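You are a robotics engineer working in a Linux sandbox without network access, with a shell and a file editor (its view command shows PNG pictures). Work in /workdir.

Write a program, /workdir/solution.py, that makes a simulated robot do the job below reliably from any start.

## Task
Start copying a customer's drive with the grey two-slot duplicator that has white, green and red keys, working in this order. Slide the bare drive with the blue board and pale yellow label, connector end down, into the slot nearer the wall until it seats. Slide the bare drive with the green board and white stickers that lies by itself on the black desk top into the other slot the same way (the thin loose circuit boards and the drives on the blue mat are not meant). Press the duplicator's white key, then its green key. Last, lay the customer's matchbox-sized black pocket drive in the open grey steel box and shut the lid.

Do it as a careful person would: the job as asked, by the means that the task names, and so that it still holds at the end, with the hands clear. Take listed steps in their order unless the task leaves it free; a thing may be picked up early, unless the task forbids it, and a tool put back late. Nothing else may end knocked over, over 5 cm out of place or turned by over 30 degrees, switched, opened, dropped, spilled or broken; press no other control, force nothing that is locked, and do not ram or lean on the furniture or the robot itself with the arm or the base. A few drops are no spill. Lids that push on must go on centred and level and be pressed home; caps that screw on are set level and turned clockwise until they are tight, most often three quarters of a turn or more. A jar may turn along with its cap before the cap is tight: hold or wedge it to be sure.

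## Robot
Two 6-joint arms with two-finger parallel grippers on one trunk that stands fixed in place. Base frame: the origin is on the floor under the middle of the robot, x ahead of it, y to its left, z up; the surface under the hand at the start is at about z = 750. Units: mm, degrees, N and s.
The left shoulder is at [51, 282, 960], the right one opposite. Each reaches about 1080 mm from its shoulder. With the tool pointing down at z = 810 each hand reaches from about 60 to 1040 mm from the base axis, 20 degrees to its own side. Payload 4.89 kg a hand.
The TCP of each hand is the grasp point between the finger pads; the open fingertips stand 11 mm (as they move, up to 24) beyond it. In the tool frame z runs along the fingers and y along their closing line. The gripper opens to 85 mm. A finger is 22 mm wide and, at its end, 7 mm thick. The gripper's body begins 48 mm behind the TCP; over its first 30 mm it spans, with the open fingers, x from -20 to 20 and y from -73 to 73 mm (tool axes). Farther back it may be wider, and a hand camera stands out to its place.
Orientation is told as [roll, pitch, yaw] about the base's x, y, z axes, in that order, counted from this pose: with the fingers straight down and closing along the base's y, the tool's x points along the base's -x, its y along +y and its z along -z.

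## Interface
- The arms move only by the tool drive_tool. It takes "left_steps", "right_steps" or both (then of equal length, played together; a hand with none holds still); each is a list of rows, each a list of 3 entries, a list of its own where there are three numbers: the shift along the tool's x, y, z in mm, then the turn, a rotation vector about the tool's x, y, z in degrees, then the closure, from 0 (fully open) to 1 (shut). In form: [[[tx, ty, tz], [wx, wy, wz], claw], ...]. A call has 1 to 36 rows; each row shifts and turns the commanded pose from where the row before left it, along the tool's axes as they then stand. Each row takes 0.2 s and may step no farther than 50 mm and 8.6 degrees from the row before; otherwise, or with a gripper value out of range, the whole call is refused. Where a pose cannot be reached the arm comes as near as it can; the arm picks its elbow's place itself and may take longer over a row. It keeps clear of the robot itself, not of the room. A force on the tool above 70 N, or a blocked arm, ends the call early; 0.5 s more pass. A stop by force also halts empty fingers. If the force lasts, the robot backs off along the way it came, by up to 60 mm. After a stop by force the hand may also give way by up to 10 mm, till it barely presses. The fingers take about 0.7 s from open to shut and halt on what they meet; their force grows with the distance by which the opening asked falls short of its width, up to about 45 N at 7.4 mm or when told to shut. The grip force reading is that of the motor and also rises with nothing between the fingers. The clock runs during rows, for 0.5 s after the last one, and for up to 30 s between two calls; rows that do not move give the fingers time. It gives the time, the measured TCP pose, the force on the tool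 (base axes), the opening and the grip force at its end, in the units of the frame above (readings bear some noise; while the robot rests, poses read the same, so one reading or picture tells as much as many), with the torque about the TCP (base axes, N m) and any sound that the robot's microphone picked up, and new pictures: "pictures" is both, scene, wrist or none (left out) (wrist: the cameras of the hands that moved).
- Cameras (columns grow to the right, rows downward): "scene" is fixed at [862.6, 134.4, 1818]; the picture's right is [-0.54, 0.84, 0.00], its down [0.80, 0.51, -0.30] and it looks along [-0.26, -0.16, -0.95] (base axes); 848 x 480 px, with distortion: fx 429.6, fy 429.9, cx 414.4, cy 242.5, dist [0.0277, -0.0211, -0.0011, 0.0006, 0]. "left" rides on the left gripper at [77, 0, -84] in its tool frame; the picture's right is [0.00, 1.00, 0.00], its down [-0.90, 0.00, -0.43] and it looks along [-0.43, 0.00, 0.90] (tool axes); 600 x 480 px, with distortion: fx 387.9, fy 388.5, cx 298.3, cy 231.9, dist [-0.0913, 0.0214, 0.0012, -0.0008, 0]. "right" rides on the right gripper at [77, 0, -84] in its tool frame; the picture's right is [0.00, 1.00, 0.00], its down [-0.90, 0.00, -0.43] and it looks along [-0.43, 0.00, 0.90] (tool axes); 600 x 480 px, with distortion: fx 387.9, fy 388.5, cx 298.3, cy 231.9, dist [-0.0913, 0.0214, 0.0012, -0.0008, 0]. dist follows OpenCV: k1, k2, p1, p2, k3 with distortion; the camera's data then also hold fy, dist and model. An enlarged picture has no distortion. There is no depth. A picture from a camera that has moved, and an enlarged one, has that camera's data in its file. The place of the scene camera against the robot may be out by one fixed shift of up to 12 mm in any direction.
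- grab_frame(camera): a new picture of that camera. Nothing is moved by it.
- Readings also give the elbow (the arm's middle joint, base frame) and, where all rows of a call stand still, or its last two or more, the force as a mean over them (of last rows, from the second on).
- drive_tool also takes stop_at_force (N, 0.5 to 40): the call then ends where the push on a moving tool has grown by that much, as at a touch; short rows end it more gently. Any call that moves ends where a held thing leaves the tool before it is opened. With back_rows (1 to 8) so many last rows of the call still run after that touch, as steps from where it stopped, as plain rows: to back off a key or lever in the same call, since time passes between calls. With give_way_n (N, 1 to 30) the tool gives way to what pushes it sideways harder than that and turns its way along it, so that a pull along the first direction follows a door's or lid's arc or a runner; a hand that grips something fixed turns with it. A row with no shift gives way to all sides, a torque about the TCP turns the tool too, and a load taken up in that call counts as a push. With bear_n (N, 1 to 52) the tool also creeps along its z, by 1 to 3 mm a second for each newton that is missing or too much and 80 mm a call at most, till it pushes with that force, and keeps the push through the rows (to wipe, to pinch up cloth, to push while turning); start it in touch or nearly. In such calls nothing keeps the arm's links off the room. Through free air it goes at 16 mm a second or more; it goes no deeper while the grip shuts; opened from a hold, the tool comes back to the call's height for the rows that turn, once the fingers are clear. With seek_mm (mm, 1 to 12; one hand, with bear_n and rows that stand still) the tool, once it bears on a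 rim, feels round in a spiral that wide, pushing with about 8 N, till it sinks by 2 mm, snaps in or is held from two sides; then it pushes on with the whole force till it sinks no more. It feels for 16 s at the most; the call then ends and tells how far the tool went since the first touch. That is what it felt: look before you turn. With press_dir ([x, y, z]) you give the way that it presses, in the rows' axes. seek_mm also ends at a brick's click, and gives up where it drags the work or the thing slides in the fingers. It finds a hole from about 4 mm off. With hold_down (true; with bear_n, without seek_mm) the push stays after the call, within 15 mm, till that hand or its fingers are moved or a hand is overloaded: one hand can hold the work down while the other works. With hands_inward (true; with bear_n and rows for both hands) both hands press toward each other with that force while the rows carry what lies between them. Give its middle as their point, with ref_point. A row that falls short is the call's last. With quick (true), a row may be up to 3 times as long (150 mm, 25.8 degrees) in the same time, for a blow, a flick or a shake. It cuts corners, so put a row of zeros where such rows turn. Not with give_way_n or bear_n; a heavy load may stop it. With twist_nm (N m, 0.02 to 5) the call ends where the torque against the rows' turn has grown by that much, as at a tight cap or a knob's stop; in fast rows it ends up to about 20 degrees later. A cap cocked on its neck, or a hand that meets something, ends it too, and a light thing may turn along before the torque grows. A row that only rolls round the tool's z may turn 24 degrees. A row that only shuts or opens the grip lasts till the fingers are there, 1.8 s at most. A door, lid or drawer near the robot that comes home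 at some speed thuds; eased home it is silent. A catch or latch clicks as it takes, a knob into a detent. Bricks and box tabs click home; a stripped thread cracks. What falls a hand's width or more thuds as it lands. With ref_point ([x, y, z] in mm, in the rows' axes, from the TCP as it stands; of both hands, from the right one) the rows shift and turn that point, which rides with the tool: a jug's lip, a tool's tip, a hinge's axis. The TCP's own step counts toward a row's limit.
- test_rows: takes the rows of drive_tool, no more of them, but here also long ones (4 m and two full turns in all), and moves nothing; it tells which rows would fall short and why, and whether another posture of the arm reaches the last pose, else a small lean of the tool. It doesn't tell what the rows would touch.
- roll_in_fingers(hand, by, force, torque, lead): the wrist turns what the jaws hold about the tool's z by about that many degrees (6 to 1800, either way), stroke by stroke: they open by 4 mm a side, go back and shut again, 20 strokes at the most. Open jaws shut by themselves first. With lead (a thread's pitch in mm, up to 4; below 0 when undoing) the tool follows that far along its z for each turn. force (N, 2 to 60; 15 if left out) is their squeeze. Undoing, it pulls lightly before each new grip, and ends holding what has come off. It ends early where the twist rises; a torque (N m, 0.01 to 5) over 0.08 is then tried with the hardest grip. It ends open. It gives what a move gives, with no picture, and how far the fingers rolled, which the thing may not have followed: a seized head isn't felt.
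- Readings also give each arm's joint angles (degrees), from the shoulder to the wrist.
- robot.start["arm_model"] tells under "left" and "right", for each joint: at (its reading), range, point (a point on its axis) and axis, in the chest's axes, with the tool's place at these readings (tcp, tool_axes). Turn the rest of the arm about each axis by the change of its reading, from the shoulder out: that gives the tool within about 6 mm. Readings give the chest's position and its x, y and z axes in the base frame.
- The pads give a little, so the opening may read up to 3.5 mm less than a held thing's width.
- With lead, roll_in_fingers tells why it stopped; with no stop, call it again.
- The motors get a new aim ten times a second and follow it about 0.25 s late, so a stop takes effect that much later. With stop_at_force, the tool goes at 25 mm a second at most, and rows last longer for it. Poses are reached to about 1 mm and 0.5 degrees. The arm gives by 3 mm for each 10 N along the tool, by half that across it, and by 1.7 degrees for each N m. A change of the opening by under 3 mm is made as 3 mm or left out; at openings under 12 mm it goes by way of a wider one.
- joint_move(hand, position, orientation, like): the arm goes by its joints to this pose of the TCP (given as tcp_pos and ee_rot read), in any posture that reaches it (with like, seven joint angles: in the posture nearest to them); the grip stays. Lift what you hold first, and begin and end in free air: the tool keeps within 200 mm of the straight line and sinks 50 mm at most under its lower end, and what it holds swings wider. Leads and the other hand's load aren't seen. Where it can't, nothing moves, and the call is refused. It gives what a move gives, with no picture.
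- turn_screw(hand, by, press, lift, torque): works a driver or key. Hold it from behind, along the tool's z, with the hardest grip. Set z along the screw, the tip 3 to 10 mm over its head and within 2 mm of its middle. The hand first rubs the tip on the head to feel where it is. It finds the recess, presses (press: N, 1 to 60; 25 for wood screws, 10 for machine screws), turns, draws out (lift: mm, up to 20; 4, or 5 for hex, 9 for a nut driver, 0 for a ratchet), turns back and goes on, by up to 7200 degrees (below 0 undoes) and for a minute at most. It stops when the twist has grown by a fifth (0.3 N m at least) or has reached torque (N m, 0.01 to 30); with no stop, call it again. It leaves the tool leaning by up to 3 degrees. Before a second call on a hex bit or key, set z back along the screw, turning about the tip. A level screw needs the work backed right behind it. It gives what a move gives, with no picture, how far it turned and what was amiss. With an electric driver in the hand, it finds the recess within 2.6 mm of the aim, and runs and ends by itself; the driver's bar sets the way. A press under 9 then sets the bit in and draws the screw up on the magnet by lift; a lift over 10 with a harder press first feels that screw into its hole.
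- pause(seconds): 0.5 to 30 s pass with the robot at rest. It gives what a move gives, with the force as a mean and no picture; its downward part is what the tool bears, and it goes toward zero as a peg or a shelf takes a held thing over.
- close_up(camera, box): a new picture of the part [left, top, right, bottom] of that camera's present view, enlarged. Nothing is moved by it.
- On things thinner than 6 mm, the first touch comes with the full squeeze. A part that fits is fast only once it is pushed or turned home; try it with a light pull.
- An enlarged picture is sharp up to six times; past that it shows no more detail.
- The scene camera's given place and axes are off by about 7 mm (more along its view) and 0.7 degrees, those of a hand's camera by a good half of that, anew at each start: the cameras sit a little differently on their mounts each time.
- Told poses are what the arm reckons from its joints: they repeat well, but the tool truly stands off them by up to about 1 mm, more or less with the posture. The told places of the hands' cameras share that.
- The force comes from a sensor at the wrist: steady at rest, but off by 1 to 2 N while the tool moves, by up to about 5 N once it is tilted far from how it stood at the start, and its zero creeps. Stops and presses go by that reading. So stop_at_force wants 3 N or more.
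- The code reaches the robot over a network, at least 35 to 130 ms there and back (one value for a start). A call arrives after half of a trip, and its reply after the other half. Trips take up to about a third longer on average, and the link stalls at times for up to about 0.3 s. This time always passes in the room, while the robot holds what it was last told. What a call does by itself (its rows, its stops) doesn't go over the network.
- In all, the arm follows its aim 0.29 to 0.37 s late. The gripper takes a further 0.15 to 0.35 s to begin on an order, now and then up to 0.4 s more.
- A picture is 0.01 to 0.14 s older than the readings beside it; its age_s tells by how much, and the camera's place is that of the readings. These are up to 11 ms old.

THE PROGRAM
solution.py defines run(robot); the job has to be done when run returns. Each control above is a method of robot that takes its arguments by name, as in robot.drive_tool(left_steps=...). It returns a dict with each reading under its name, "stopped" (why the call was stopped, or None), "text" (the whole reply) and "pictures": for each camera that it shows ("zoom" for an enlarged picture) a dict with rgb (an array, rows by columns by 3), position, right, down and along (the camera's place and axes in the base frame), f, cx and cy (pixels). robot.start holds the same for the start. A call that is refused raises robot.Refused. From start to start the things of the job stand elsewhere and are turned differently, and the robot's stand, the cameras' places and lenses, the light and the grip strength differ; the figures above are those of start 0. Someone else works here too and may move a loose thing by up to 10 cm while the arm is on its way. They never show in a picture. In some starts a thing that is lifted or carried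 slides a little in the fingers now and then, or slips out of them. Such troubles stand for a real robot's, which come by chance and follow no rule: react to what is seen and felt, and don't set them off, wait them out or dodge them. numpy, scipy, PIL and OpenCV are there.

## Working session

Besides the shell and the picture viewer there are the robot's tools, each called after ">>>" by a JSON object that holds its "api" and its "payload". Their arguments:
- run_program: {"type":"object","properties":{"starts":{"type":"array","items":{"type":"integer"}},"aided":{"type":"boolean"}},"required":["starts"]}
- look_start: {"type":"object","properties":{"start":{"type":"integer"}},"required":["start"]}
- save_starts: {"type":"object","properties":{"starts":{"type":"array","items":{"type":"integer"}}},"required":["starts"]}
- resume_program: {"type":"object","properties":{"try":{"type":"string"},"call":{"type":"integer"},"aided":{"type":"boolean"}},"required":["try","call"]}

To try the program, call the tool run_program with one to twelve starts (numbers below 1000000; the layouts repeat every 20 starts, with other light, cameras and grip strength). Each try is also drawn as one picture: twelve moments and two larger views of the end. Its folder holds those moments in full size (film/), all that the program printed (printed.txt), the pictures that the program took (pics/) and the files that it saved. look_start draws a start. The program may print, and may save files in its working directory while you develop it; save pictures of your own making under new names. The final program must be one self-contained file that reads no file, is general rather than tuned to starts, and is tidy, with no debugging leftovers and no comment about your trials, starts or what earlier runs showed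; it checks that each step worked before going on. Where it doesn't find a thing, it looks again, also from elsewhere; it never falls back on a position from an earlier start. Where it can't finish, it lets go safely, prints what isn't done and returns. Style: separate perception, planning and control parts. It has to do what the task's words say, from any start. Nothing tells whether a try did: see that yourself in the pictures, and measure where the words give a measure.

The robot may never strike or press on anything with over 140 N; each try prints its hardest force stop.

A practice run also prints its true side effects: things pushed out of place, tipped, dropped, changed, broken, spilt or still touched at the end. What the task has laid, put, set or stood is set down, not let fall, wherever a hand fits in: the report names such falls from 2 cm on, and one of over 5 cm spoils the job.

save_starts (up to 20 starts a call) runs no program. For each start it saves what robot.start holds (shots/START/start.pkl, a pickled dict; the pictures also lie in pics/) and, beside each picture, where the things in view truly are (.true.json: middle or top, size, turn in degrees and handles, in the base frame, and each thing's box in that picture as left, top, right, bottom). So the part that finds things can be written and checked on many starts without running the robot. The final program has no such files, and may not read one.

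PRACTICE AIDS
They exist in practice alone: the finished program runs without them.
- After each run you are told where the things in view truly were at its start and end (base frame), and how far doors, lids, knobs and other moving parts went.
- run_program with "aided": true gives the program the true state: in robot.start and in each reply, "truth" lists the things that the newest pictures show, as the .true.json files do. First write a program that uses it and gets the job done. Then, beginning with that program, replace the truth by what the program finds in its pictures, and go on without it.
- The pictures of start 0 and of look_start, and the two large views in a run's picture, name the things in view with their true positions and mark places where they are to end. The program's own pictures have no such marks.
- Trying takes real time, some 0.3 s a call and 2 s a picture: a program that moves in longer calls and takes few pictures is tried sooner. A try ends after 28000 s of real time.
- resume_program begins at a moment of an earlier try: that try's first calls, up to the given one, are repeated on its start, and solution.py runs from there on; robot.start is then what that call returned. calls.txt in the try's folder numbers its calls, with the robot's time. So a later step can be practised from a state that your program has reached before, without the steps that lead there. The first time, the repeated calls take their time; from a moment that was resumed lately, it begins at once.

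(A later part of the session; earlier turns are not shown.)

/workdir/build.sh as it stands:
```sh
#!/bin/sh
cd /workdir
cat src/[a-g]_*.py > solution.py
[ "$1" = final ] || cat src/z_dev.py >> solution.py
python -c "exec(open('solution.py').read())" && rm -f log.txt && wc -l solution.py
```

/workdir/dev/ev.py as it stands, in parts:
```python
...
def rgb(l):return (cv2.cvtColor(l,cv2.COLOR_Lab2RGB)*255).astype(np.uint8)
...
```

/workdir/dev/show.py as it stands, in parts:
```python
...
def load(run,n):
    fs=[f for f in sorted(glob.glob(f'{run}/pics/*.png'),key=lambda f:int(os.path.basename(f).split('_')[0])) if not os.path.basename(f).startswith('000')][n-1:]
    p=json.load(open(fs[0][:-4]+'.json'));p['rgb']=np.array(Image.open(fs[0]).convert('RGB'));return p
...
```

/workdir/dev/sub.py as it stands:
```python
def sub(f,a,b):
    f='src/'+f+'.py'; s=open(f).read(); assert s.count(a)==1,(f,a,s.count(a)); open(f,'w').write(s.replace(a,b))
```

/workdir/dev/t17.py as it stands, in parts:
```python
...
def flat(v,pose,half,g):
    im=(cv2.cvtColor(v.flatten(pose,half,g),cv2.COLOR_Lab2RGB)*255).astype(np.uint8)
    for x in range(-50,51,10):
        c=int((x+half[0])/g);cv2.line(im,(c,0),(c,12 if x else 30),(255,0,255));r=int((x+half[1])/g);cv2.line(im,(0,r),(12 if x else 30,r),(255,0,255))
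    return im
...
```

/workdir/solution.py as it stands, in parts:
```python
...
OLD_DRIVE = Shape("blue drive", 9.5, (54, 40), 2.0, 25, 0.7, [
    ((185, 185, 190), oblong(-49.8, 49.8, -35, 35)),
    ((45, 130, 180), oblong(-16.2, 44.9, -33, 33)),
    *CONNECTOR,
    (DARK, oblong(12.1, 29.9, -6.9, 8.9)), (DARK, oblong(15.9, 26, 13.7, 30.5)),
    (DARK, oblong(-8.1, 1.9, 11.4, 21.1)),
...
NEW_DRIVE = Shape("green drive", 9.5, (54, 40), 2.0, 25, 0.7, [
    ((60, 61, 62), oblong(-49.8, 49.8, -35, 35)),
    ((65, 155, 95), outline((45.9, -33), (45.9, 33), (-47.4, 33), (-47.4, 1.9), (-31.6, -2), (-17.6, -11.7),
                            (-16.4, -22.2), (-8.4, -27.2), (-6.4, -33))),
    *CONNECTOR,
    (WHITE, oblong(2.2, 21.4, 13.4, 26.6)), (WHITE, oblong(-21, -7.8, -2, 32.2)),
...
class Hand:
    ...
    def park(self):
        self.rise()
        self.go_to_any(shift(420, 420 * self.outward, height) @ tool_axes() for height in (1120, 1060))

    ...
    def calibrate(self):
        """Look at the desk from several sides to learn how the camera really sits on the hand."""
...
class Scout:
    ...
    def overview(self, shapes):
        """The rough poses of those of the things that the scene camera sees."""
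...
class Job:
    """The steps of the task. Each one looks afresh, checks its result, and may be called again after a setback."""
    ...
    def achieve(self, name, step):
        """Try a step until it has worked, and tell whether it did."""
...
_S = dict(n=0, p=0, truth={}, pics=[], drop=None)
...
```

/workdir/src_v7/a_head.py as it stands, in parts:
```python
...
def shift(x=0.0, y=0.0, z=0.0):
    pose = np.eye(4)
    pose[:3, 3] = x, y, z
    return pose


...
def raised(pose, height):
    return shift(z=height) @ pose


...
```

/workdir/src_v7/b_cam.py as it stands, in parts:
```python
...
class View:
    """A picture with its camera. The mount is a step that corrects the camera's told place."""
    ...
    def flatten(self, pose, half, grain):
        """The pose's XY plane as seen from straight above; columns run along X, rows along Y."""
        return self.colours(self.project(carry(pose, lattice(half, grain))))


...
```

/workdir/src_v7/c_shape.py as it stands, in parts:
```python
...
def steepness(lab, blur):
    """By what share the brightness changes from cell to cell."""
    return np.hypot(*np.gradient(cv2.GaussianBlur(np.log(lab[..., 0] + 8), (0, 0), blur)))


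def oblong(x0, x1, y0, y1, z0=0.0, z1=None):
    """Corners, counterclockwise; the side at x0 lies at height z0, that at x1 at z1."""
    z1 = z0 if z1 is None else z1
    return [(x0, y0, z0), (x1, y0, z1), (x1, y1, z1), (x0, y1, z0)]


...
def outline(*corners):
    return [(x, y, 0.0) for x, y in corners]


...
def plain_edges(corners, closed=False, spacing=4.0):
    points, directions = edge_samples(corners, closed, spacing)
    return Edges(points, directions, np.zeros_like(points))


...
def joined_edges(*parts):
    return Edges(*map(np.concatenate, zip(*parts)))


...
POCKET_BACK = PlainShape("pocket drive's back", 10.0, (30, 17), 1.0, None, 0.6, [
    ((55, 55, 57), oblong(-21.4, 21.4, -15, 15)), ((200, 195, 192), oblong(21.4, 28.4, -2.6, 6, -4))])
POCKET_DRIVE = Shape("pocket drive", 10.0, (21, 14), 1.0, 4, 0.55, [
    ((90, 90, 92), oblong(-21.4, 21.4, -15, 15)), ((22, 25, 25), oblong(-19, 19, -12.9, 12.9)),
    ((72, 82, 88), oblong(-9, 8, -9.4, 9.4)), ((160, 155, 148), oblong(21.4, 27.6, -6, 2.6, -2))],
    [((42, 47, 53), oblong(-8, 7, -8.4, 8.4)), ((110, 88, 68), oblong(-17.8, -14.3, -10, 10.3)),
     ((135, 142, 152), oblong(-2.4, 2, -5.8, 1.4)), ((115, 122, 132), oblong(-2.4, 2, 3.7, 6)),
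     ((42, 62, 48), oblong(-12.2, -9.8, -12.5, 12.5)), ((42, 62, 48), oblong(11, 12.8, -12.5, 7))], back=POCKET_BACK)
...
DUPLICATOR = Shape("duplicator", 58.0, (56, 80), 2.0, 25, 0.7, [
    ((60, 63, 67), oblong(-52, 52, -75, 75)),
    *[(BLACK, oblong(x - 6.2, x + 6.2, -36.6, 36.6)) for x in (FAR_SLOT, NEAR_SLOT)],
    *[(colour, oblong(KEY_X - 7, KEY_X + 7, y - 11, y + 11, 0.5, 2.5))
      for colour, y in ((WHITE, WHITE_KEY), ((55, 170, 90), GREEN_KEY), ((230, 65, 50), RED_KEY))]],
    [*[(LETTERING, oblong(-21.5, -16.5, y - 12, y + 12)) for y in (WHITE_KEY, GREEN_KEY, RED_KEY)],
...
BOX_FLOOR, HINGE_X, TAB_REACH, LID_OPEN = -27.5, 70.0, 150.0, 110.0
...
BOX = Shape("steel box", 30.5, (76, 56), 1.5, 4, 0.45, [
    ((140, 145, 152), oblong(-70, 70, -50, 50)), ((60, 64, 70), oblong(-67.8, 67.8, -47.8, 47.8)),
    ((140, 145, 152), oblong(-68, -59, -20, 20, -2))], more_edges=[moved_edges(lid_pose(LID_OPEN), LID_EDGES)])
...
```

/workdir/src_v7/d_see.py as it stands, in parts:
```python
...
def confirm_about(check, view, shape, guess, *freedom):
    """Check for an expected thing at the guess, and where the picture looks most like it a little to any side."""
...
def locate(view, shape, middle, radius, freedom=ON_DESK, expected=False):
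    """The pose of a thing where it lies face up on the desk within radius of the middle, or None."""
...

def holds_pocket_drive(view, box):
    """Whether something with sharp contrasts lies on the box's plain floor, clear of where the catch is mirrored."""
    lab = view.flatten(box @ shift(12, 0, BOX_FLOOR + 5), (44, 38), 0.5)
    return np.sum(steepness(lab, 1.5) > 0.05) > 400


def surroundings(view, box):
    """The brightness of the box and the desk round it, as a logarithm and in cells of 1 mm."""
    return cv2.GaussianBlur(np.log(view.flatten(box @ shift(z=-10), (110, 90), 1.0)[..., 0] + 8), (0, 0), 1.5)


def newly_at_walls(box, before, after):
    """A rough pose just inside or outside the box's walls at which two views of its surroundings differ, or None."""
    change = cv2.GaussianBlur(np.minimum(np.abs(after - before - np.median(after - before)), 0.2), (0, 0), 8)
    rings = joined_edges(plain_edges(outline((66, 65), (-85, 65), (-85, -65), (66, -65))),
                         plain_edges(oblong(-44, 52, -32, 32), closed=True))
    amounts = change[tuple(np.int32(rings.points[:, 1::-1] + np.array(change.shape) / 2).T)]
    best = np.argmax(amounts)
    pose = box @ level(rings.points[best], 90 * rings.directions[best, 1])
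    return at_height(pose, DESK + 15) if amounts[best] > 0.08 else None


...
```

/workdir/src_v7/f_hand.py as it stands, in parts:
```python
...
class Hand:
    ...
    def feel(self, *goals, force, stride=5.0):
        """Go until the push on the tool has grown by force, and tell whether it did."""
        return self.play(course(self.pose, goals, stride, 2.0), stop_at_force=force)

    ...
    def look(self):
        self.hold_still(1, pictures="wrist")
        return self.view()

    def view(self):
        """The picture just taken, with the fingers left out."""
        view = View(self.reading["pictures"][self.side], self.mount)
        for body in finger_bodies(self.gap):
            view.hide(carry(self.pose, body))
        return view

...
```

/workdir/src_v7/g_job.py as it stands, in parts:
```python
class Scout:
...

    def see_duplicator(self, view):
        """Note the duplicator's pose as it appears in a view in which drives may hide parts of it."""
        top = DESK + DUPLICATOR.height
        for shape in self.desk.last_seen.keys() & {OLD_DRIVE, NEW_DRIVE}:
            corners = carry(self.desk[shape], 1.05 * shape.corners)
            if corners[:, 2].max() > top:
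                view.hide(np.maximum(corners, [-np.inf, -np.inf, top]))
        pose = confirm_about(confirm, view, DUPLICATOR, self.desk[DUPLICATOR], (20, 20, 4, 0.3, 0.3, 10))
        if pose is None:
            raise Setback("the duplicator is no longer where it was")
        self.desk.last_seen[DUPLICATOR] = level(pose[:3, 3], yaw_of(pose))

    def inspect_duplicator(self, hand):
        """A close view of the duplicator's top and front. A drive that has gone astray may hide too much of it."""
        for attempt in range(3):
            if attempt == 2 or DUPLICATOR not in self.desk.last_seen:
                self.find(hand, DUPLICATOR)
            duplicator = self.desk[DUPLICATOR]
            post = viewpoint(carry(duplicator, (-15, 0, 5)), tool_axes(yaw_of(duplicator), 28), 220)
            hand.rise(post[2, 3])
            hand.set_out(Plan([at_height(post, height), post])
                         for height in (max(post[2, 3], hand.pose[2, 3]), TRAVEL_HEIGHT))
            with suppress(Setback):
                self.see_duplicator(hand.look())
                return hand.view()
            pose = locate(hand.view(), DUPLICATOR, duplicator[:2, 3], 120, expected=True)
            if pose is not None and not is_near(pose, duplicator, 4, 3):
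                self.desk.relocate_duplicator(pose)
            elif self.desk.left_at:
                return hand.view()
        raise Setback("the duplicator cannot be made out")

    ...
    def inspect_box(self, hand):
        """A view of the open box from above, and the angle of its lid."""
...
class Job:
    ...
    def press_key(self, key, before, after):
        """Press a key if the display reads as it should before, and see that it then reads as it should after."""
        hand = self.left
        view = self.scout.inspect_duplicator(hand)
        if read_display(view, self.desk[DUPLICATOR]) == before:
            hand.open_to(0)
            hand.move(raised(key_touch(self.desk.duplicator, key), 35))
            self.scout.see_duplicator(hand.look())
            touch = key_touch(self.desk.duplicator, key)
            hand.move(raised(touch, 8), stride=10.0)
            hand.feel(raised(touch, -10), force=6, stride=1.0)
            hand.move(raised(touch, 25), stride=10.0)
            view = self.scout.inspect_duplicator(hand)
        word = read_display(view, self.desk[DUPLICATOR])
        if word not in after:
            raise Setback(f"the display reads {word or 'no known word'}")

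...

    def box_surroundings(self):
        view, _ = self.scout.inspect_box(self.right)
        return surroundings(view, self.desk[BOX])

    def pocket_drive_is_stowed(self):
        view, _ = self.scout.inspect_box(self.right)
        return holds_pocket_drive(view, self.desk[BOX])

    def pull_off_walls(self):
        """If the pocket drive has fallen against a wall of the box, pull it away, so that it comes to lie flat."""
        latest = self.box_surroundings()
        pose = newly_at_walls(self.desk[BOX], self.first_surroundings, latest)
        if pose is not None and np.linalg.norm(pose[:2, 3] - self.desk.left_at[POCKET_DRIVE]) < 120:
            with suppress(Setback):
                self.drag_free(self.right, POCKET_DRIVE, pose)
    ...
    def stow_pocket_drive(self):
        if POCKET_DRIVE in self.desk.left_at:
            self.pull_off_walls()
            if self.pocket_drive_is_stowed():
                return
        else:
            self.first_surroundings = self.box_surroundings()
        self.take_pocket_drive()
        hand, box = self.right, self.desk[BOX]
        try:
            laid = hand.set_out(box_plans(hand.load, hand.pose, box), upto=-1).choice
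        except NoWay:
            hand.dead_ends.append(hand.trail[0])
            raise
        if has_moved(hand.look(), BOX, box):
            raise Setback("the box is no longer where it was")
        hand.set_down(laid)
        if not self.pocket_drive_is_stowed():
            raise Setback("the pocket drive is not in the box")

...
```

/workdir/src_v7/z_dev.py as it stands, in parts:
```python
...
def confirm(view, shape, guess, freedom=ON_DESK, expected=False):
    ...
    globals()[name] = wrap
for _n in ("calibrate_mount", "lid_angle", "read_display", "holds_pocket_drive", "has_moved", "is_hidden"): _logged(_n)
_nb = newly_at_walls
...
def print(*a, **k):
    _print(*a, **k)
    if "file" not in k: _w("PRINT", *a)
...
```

View /workdir/pics/a.png

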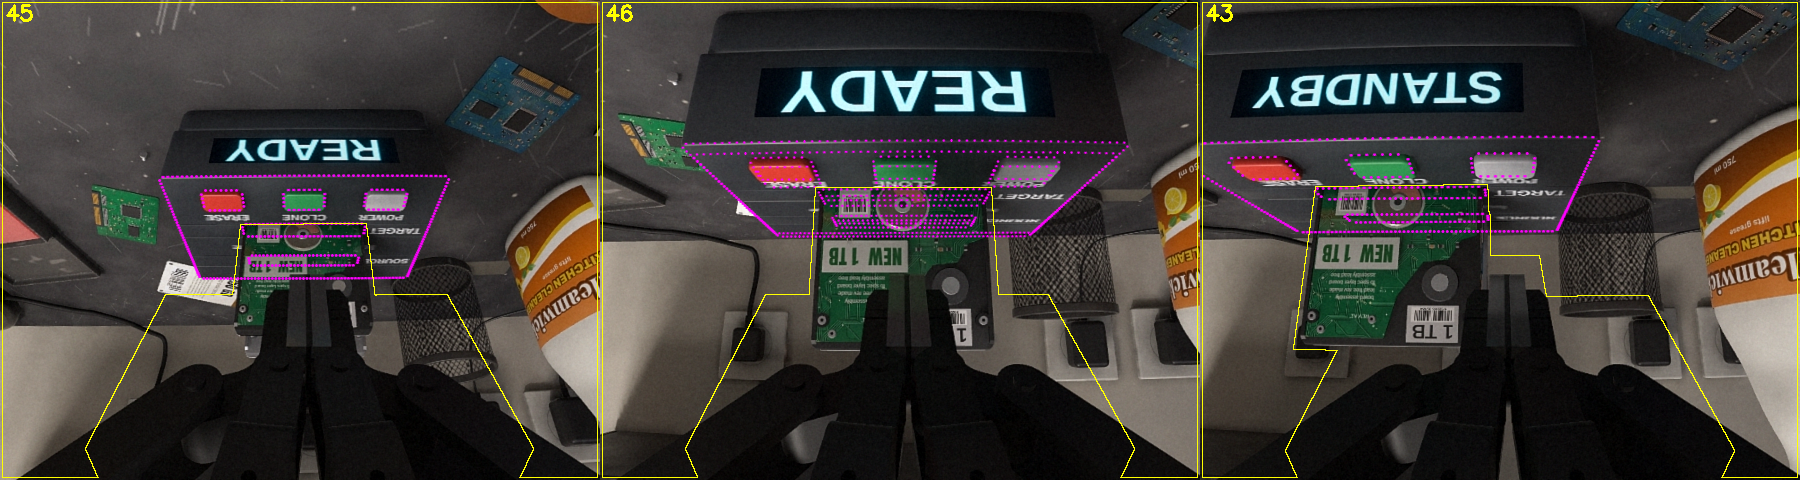

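```bash
cd /workdir; cat dev/ev.py | head -30; grep -H "newly_at_walls" runs/*/log.txt | sed -E "s/runs\///; s/\/log.txt: +newly_at_walls//; s/'name': 'small pocket drive', //; s/'size.*'yaw'/yaw/; s/, 'box.*//" | cut -c1-150 | tail -60
```

```text
import pickle,sys,time,glob
exec(''.join(open(f).read() for f in sorted(glob.glob('src/[a-d]_*.py'))))
def rgb(l):return (cv2.cvtColor(l,cv2.COLOR_Lab2RGB)*255).astype(np.uint8)
def truth(T,shape):
    if shape in(OLD_DRIVE,NEW_DRIVE):
        t=T['old customer drive' if shape is OLD_DRIVE else 'new blank drive'];return level([*t['centre'][:2],759.5],t['yaw']-90)
    if shape is POCKET_DRIVE:
        t=T['small pocket drive'];return level([*t['centre'][:2],760],t['yaw']+90)@shift(-4)
    if shape is DUPLICATOR:
        t=T["duplicator's target bay"];return level([*t['top'][:2],808],t['yaw']+90)@shift(6)
    if shape is BOX:
        t=T['steel drive box'];return level([*t['top'][:2],784],t['yaw']+90)@shift(-7)
def draw(view,edges,pose,im=None,col=(255,0,255)):
    im=view.rgb.copy() if im is None else im
    for u in view.project(carry(pose,edges.points)):cv2.circle(im,(int(u[0]*16),int(u[1]*16)),10,col,-1,cv2.LINE_AA,4)
    return im
np.set_printoptions(precision=1,suppress=True,linewidth=200)
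033_start223 [361.8 -98.6 765. ] {'centre': [369.0, -124.0, 755.0], yaw: -90.0, 'tilt': 0, 'foot_top_z': [750.0, 760.0]}
033_start223 [369.4 -96.3 765. ] {'centre': [371.0, -108.0, 755.0], yaw: -98.0, 'tilt': 0, 'foot_top_z': [750.0, 760.0]}
033_start223 [372.7 -92.8 765. ] {'centre': [368.0, -91.0, 765.0], yaw: 8.0, 'tilt': 90, 'foot_top_z': [750.0, 780.0]}
033_start223 None {'centre': [412.0, -127.0, 755.0], yaw: 91.0, 'tilt': 180, 'foot_top_z': [750.0, 760.0]}
033_start224 [383.2 -65.6 765. ] {'centre': [398.0, -41.0, 755.0], yaw: -90.0, 'tilt': 0, 'foot_top_z': [750.0, 760.0]}
033_start224 [398.5 -72.2 765. ] {'centre': [393.0, -59.0, 755.0], yaw: -89.0, 'tilt': 0, 'foot_top_z': [750.0, 760.0]}
033_start224 None {'centre': [411.0, -33.0, 755.0], yaw: -89.0, 'tilt': 0, 'foot_top_z': [750.0, 760.0]}
033_start224 [379.9 -63.7 765. ] {'centre': [390.0, -42.0, 755.0], yaw: 92.0, 'tilt': 180, 'foot_top_z': [750.0, 760.0]}
033_start225 None {'centre': [443.0, -247.0, 755.0], yaw: -86.0, 'tilt': 0, 'foot_top_z': [750.0, 760.0]}
033_start225 [ 437.2 -200.9  765. ] {'centre': [437.0, -209.0, 755.0], yaw: -90.0, 'tilt': 0, 'foot_top_z': [750.0, 760.0]}
033_start225 None {'centre': [460.0, -242.0, 755.0], yaw: -88.0, 'tilt': 0, 'foot_top_z': [750.0, 760.0]}
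033_start225 [ 441.6 -200.2  765. ] {'centre': [446.0, -204.0, 755.0], yaw: -76.0, 'tilt': 0, 'foot_top_z': [750.0, 760.0]}
033_start225 None {'centre': [464.0, -235.0, 755.0], yaw: -76.0, 'tilt': 0, 'foot_top_z': [750.0, 760.0]}
033_start226 [ 359.8 -161.3  765. ] {'centre': [477.0, -193.0, 755.0], yaw: -85.0, 'tilt': 0, 'foot_top_z': [750.0, 760.0]}
033_start226 [ 442.9 -171.8  765. ] {'centre': [439.0, -175.0, 765.0], yaw: 34.0, 'tilt': 90, 'foot_top_z': [750.0, 780.0]}
033_start226 [ 360.  -161.3  765. ] {'centre': [464.0, -191.0, 765.0], yaw: 180.0, 'tilt': 90, 'foot_top_z': [750.0, 780.0]}
033_start226 [ 356.7 -159.   765. ] {'centre': [464.0, -191.0, 765.0], yaw: 180.0, 'tilt': 90, 'foot_top_z': [750.0, 780.0]}
033_start226 [ 360.  -161.2  765. ] {'centre': [464.0, -191.0, 765.0], yaw: 180.0, 'tilt': 90, 'foot_top_z': [750.0, 780.0]}
033_start226 [ 360.2 -161.3  765. ] {'centre': [464.0, -191.0, 765.0], yaw: 180.0, 'tilt': 90, 'foot_top_z': [750.0, 780.0]}
033_start226 [ 360.1 -161.6  765. ] {'centre': [464.0, -191.0, 765.0], yaw: 180.0, 'tilt': 90, 'foot_top_z': [750.0, 780.0]}
033_start228 None {'centre': [391.0, -164.0, 755.0], yaw: -103.0, 'tilt': 0, 'foot_top_z': [750.0, 760.0]}
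033_start228 [ 380.5 -120.1  765. ] {'centre': [380.0, -132.0, 755.0], yaw: -102.0, 'tilt': 0, 'foot_top_z': [750.0, 760.0]}
033_start228 [378.2 -85.8 765. ] {'centre': [377.0, -58.0, 757.0], yaw: 127.0, 'tilt': 180, 'foot_top_z': [752.0, 762.0]}
033_start229 None {'centre': [477.0, 92.0, 755.0], yaw: -88.0, 'tilt': 0, 'foot_top_z': [750.0, 760.0]}
033_start229 [439.   48.4 765. ] {'centre': [446.0, 63.0, 755.0], yaw: -87.0, 'tilt': 0, 'foot_top_z': [750.0, 760.0]}
033_start229 [430.8  57.4 765. ] {'centre': [417.0, 66.0, 765.0], yaw: 35.0, 'tilt': 90, 'foot_top_z': [750.0, 780.0]}
033_start229 None {'centre': [467.0, 77.0, 755.0], yaw: 39.0, 'tilt': 180, 'foot_top_z': [750.0, 760.0]}
033_start229 None {'centre': [467.0, 77.0, 755.0], yaw: 39.0, 'tilt': 180, 'foot_top_z': [750.0, 760.0]}
033_start229 None {'centre': [467.0, 77.0, 755.0], yaw: 39.0, 'tilt': 180, 'foot_top_z': [750.0, 760.0]}
033_start229 None {'centre': [467.0, 77.0, 755.0], yaw: 39.0, 'tilt': 180, 'foot_top_z': [750.0, 760.0]}
036_start226 [ 356.5 -158.6  765. ] {'centre': [477.0, -192.0, 755.0], yaw: -90.0, 'tilt': 0, 'foot_top_z': [750.0, 760.0]}
036_start226 [ 428.2 -191.4  765. ] {'centre': [443.0, -202.0, 755.0], yaw: 140.0, 'tilt': 180, 'foot_top_z': [750.0, 760.0]}
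036_start226 [ 356.7 -158.7  765. ] {'centre': [469.0, -216.0, 755.0], yaw: 141.0, 'tilt': 180, 'foot_top_z': [750.0, 760.0]}
036_start226 [ 435.7 -184.   765. ] {'centre': [445.0, -183.0, 755.0], yaw: -37.0, 'tilt': 0, 'foot_top_z': [750.0, 760.0]}
036_start229 None {'centre': [479.0, 91.0, 755.0], yaw: -95.0, 'tilt': 0, 'foot_top_z': [750.0, 760.0]}
036_start229 [441.7  45.5 765. ] {'centre': [445.0, 61.0, 755.0], yaw: -95.0, 'tilt': 0, 'foot_top_z': [750.0, 760.0]}
036_start229 [421.9  65.9 765. ] {'centre': [424.0, 78.0, 765.0], yaw: -141.0, 'tilt': 90, 'foot_top_z': [750.0, 780.0]}
036_start229 None {'centre': [472.0, 82.0, 755.0], yaw: 40.0, 'tilt': 180, 'foot_top_z': [750.0, 760.0]}
036_start229 None {'centre': [472.0, 82.0, 755.0], yaw: 40.0, 'tilt': 180, 'foot_top_z': [750.0, 760.0]}
036_start230 None {'centre': [445.0, 12.0, 755.0], yaw: -90.0, 'tilt': 0, 'foot_top_z': [750.0, 760.0]}
036_start230 None {'centre': [392.0, 96.0, 755.0], yaw: -79.0, 'tilt': 0, 'foot_top_z': [750.0, 760.0]}
036_start230 [367.9  14.9 765. ] {'centre': [377.0, 32.0, 755.0], yaw: 49.0, 'tilt': 180, 'foot_top_z': [750.0, 760.0]}
036_start230 [385.5  -1.3 765. ] {'centre': [398.0, 2.0, 755.0], yaw: 51.0, 'tilt': 180, 'foot_top_z': [750.0, 760.0]}
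036_start231 None {'centre': [409.0, -30.0, 755.0], yaw: -93.0, 'tilt': 0, 'foot_top_z': [750.0, 760.0]}
036_start231 [385.2 -85.1 765. ] {'centre': [379.0, -69.0, 755.0], yaw: -107.0, 'tilt': 0, 'foot_top_z': [750.0, 760.0]}
036_start231 None {'centre': [399.0, -36.0, 755.0], yaw: -107.0, 'tilt': 0, 'foot_top_z': [750.0, 760.0]}
036_start231 [364.7 -73.1 765. ] {'centre': [369.0, -53.0, 755.0], yaw: 100.0, 'tilt': 180, 'foot_top_z': [750.0, 760.0]}
036_start231 [365.3 -72.9 765. ] {'centre': [369.0, -53.0, 755.0], yaw: 100.0, 'tilt': 180, 'foot_top_z': [750.0, 760.0]}
036_start231 [361.6 -70.4 765. ] {'centre': [376.0, -49.0, 755.0], yaw: 100.0, 'tilt': 180, 'foot_top_z': [750.0, 760.0]}
038_start331 None {'centre': [495.0, -60.0, 755.0], yaw: -90.0, 'tilt': 0, 'foot_top_z': [750.0, 760.0]}
```

```bash
cd /workdir; cat > /tmp/ed.py <<'EOF'
exec(open('dev/sub.py').read())
sub('d_see', '''    rings = joined_edges(plain_edges(outline((66, 65), (-85, 65), (-85, -65), (66, -65))),
                         plain_edges(oblong(-44, 52, -32, 32), closed=True))
    amounts = change[tuple(np.int32(rings.points[:, 1::-1] + np.array(change.shape) / 2).T)]
''', '''    outside = plain_edges(outline((66, 65), (-85, 65), (-85, -65), (66, -65)))
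    inside = plain_edges(oblong(-44, 52, -32, 32), closed=True)
    rings = joined_edges(outside, inside)
    probes = np.r_[outside.points, 1.2 * inside.points]  # What leans on a wall is nearer to it than the fingers get.
    amounts = change[tuple(np.int32(probes[:, 1::-1] + np.array(change.shape) / 2).T)]
''')
sub('g_job', '''    def see_duplicator(self, view):
        """Note the duplicator's pose as it appears in a view in which drives may hide parts of it."""
''', '''    def see_duplicator(self, view, steep=False):
        """Note the duplicator's pose as it appears in a view in which drives may hide parts of it.

        Only a steep view is searched to the sides as well; in a slanted one, keys and lettering run together.
        """
''')
sub('g_job', '''        pose = confirm_about(confirm, view, DUPLICATOR, self.desk[DUPLICATOR], (20, 20, 4, 0.3, 0.3, 10))
''', '''        sought = view, DUPLICATOR, self.desk[DUPLICATOR], (20, 20, 4, 0.3, 0.3, 10)
        pose = confirm_about(confirm, *sought) if steep else confirm(*sought, expected=True)[0]
''')
sub('g_job', '''                self.see_duplicator(hand.look())
                return hand.view()''', '''                self.see_duplicator(hand.look(), steep=True)
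                return hand.view()''')
sub('g_job', '''hand.feel(raised(touch, -10), force=6, stride=1.0)''', '''hand.feel(raised(touch, -10), force=9, stride=1.0)''')
EOF
python /tmp/ed.py; awk 'length>120' src/[a-g]*.py
cat > dev/t43.py <<'EOF'
exec(open('dev/ev.py').read())
import json, re
from PIL import Image
def ld(f):
    p=json.load(open(f[:-4]+'.json'));p['rgb']=np.array(Image.open(f).convert('RGB'));return View(p)
def amounts(before, after, k):
    change = cv2.GaussianBlur(np.minimum(np.abs(after - before - np.median(after - before)), 0.2), (0, 0), 8)
    p = k*plain_edges(oblong(-44, 52, -32, 32), closed=True).points
    return change[tuple(np.int32(p[:, 1::-1] + np.array(change.shape) / 2).T)].max()
for r in ['043_start606','043_start607','043_start604','043_start605','043_start608','043_start609','043_start612','042_start501','042_start518']:
    fs=sorted(glob.glob(f'runs/{r}/pics/*_right.png'))
    last=ld(fs[-1]).pose[:3,3]
    vs=[(f,ld(f)) for f in fs[1:-1]]; vs=[(f,v) for f,v in vs if np.linalg.norm(v.pose[:3,3]-last)<45]
    S=[]
    for f,v in vs:
        c=v.pose[:3,3]+v.pose[:3,2]*(780-v.pose[2,3])/v.pose[2,2]
        b=locate(v,BOX,c[:2],200,expected=True)
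        if b is not None:S.append((f[-13:-10],surroundings(v,b)))
    print(r, [(n, round(float(amounts(S[0][1],s,1)),3), round(float(amounts(S[0][1],s,1.2)),3)) for n,s in S[1:3]])
EOF
python dev/t43.py
```

```text
043_start606 [('221', 0.107, 0.091), ('236', 0.135, 0.103)]
043_start607 [('181', 0.118, 0.144), ('214', 0.159, 0.123)]
043_start604 [('224', 0.061, 0.039), ('227', 0.061, 0.046)]
043_start605 [('222', 0.076, 0.077), ('226', 0.08, 0.085)]
043_start608 [('241', 0.062, 0.081), ('244', 0.056, 0.089)]
043_start609 [('193', 0.072, 0.116), ('222', 0.09, 0.107)]
043_start612 [('247', 0.095, 0.078), ('251', 0.098, 0.091)]
042_start501 [('257', 0.054, 0.046), ('260', 0.051, 0.056)]
042_start518 [('227', 0.094, 0.064), ('230', 0.087, 0.053)]
```

```bash
cd /workdir; cat > dev/t44.py <<'EOF'
exec(open('dev/ev.py').read())
import json, re
from PIL import Image
def ld(f):
    p=json.load(open(f[:-4]+'.json'));p['rgb']=np.array(Image.open(f).convert('RGB'));return View(p)
ims=[]
for r in sorted(glob.glob('runs/04[23]_*')):
    fs=sorted(glob.glob(f'{r}/pics/*_right.png'))
    last=ld(fs[-1]).pose[:3,3]
    vs=[(f,ld(f)) for f in fs[7:-1]]; vs=[(f,v) for f,v in vs if np.linalg.norm(v.pose[:3,3]-last)<25]
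    out=[]
    for f,v in vs[:3 if r[-3:] in('606','607','502') else 2]:
        c=v.pose[:3,3]+v.pose[:3,2]*(780-v.pose[2,3])/v.pose[2,2]
        b=locate(v,BOX,c[:2],150,expected=True)
        if b is None: continue
        lab=v.flatten(b @ shift(12, 0, BOX_FLOOR + 5), (44, 38), 0.5); m=steepness(lab,1.5)>0.05
        inner=m[6:-6,6:-6].sum(); out.append((f[-13:-10],int(m.sum()),int(m.sum()-inner)))
        if m.sum()>400:
            im=rgb(lab); im[m]=im[m]//2+np.uint8([127,0,0]); ims.append(cv2.putText(im.copy(),r[-3:],(2,12),0,.4,(255,255,0)))
    print(r[-3:],out)
ims+=[ims[0]*0]*(-len(ims)%8)
cv2.imwrite('pics/a.png',np.vstack([np.hstack(ims[i:i+8]) for i in range(0,len(ims),8)])[...,::-1])
EOF
python dev/t44.py
```

```text
500 [('238', 0, 0), ('268', 3589, 0)]
501 [('221', 0, 0), ('257', 2725, 0)]
502 [('352', 0, 0), ('385', 0, 0), ('388', 0, 0)]
503 [('192', 0, 0), ('222', 3559, 0)]
511 [('184', 0, 0), ('220', 3469, 0)]
513 [('193', 0, 0), ('222', 3019, 5)]
514 [('269', 0, 0), ('298', 3731, 0)]
515 [('193', 0, 0), ('223', 3729, 0)]
516 [('194', 84, 84), ('226', 3331, 0)]
517 [('208', 0, 0), ('237', 3699, 0)]
518 [('197', 0, 0), ('227', 3651, 0)]
519 [('193', 0, 0), ('208', 0, 0)]
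604 [('194', 0, 0), ('224', 3610, 0)]
605 [('191', 0, 0), ('222', 3400, 0)]
606 [('192', 0, 0), ('221', 3180, 0), ('236', 3295, 88)]
607 [('181', 0, 0), ('214', 4139, 99), ('229', 3460, 229)]
608 [('211', 0, 0), ('241', 3579, 0)]
609 [('193', 0, 0), ('222', 3717, 0)]
610 [('205', 0, 0), ('234', 3845, 0)]
612 [('216', 0, 0), ('247', 3914, 0)]
```

View /workdir/pics/a.png

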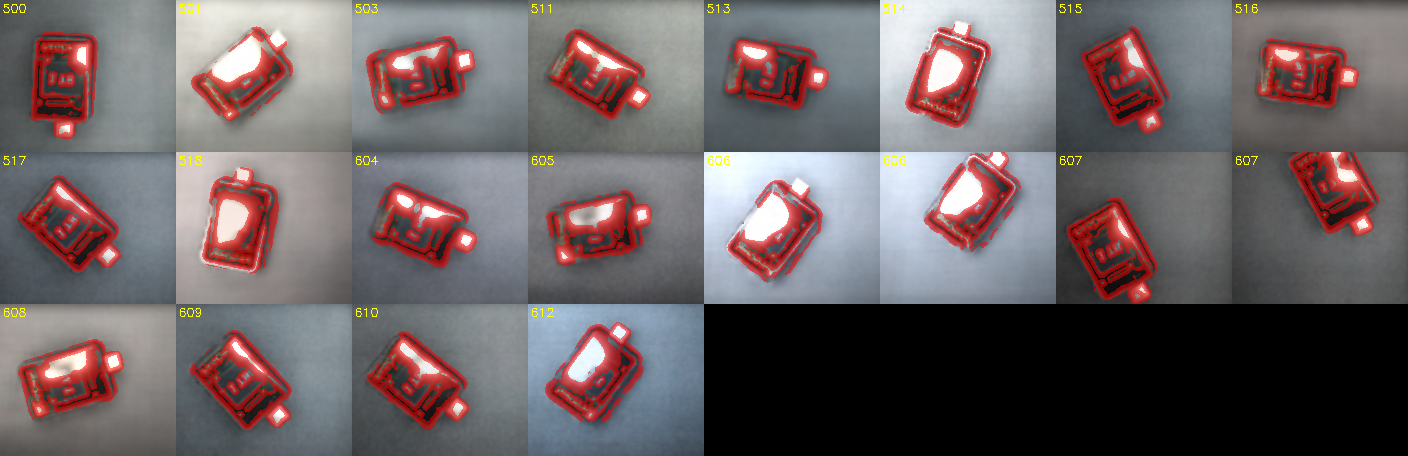

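```bash
cd /workdir; cp src_v7/d_see.py src/d_see.py; cat > /tmp/ed.py <<'EOF'
exec(open('dev/sub.py').read())
sub('d_see', '''def holds_pocket_drive(view, box):
    """Whether something with sharp contrasts lies on the box's plain floor, clear of where the catch is mirrored."""
    lab = view.flatten(box @ shift(12, 0, BOX_FLOOR + 5), (44, 38), 0.5)
    return np.sum(steepness(lab, 1.5) > 0.05) > 400
''', '''def pocket_drive_in(view, box):
    """The area of the thing with sharp contrasts on the box's plain floor, as a share of the pocket drive's face.

    What lies close to the walls, or where the catch is mirrored, is left out.
    """
    grain = 0.5
    sharp = np.uint8(steepness(view.flatten(box @ shift(12, 0, BOX_FLOOR + 5), (44, 38), grain), 1.5) > 0.05)
    contours, _ = cv2.findContours(sharp, cv2.RETR_EXTERNAL, cv2.CHAIN_APPROX_SIMPLE)
    cells = max(cv2.contourArea(cv2.convexHull(contour)) for contour in contours) if sharp.sum() > 400 else 0
    return cells * grain ** 2 / (POCKET_BACK.length * POCKET_BACK.width)
''')
sub('g_job', '''    def box_surroundings(self):
        view, _ = self.scout.inspect_box(self.right)
        return surroundings(view, self.desk[BOX])

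    def pocket_drive_is_stowed(self):
        view, _ = self.scout.inspect_box(self.right)
        return holds_pocket_drive(view, self.desk[BOX])

    def pull_off_walls(self):
        """If the pocket drive has fallen against a wall of the box, pull it away, so that it comes to lie flat."""
        latest = self.box_surroundings()
        pose = newly_at_walls(self.desk[BOX], self.first_surroundings, latest)
        if pose is not None and np.linalg.norm(pose[:2, 3] - self.desk.left_at[POCKET_DRIVE]) < 120:
''', '''    def view_of_box(self):
        view, _ = self.scout.inspect_box(self.right)
        return view, self.desk[BOX]

    def pocket_drive_is_stowed(self):
        return pocket_drive_in(*self.view_of_box()) > 0

    def pull_off_walls(self):
        """If the pocket drive has fallen against a wall of the box, pull it away, so that it comes to lie flat."""
        view, box = self.view_of_box()
        if pocket_drive_in(view, box) > 0.9:
            return
        pose = newly_at_walls(box, self.first_surroundings, surroundings(view, box))
        if pose is not None and np.linalg.norm(pose[:2, 3] - self.desk.left_at[POCKET_DRIVE]) < 120:
''')
sub('g_job', 'self.first_surroundings = self.box_surroundings()', 'self.first_surroundings = surroundings(*self.view_of_box())')
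sub('z_dev', '"holds_pocket_drive"', '"pocket_drive_in"')
EOF
python /tmp/ed.py; awk 'length>120' src/[a-g]*.py
python - <<'EOF'
s=open('dev/t44.py').read()
s=s.replace("out.append((f[-13:-10],int(m.sum()),int(m.sum()-inner)))","out.append(round(float(pocket_drive_in(v,b)),2))")
open('dev/t44.py','w').write(s)
EOF
python dev/t44.py | tr '\n' ';'
```

```text
500 [0.0, 0.99];501 [0.0, 0.64];502 [0.0, 0.0, 0.0];503 [0.0, 0.78];511 [0.0, 0.96];513 [0.0, 0.57];514 [0.0, 1.0];515 [0.0, 0.91];516 [0.0, 0.89];517 [0.0, 1.0];518 [0.0, 1.03];519 [0.0, 0.0];604 [0.0, 0.89];605 [0.0, 0.87];606 [0.0, 1.04, 0.95];607 [0.0, 1.04, 0.89];608 [0.0, 0.87];609 [0.0, 1.03];610 [0.0, 1.02];612 [0.0, 1.05];
```

```bash
cd /workdir; cat > /tmp/ed.py <<'EOF'
exec(open('dev/sub.py').read())
sub('d_see', '''    sharp = np.uint8(steepness(view.flatten(box @ shift(12, 0, BOX_FLOOR + 5), (44, 38), grain), 1.5) > 0.05)
    contours, _ = cv2.findContours(sharp, cv2.RETR_EXTERNAL, cv2.CHAIN_APPROX_SIMPLE)
    cells = max(cv2.contourArea(cv2.convexHull(contour)) for contour in contours) if sharp.sum() > 400 else 0
''', '''    sharp = np.argwhere(steepness(view.flatten(box @ shift(12, 0, BOX_FLOOR + 5), (44, 38), grain), 1.5) > 0.05)
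    cells = cv2.contourArea(cv2.convexHull(np.int32(sharp))) if len(sharp) > 400 else 0
''')
EOF
python /tmp/ed.py; awk 'length>120' src/[a-g]*.py; python dev/t44.py | tr '\n' ';'
cat > dev/monkey3.py <<'EOF'

def _run(robot):
    rnd = random.Random(str(robot.start["left_tcp_pos"]) + str(robot.start["pictures"]["scene"]["position"]))
    ph = "stow_pocket_drive"
    drops = [(POCKET_DRIVE, ph, rnd.choice([-2, -3, -3]), 6), (POCKET_DRIVE, ph, -2, 6)]
    _S["drop"], _S["more"] = drops[0], drops[1:]
    job = Job(robot)
    def prep():
        job.right.park(); job.left.park()
        job.desk.last_seen.update(job.scout.overview([DUPLICATOR, OLD_DRIVE, NEW_DRIVE, POCKET_DRIVE, BOX])); job.right.calibrate()
    job.achieve("prep", prep)
    job.ATTEMPTS = 6
    print("stow", job.achieve("stow", job.stow_pocket_drive)); job.ATTEMPTS = 3; print("lid", job.achieve("lid", job.shut_lid))
EOF
./build.sh; cat dev/monkey3.py >> solution.py
```

```text
500 [0.0, 1.01];501 [0.0, 1.0];502 [0.0, 0.0, 0.0];503 [0.0, 1.03];511 [0.0, 0.97];513 [0.0, 1.48];514 [0.0, 1.0];515 [0.0, 1.0];516 [0.0, 0.9];517 [0.0, 1.0];518 [0.0, 1.06];519 [0.0, 0.0];604 [0.0, 1.0];605 [0.0, 0.98];606 [0.0, 1.04, 1.05];607 [0.0, 1.06, 0.89];608 [0.0, 0.99];609 [0.0, 1.03];610 [0.0, 1.02];612 [0.0, 1.08];1829 solution.py
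```

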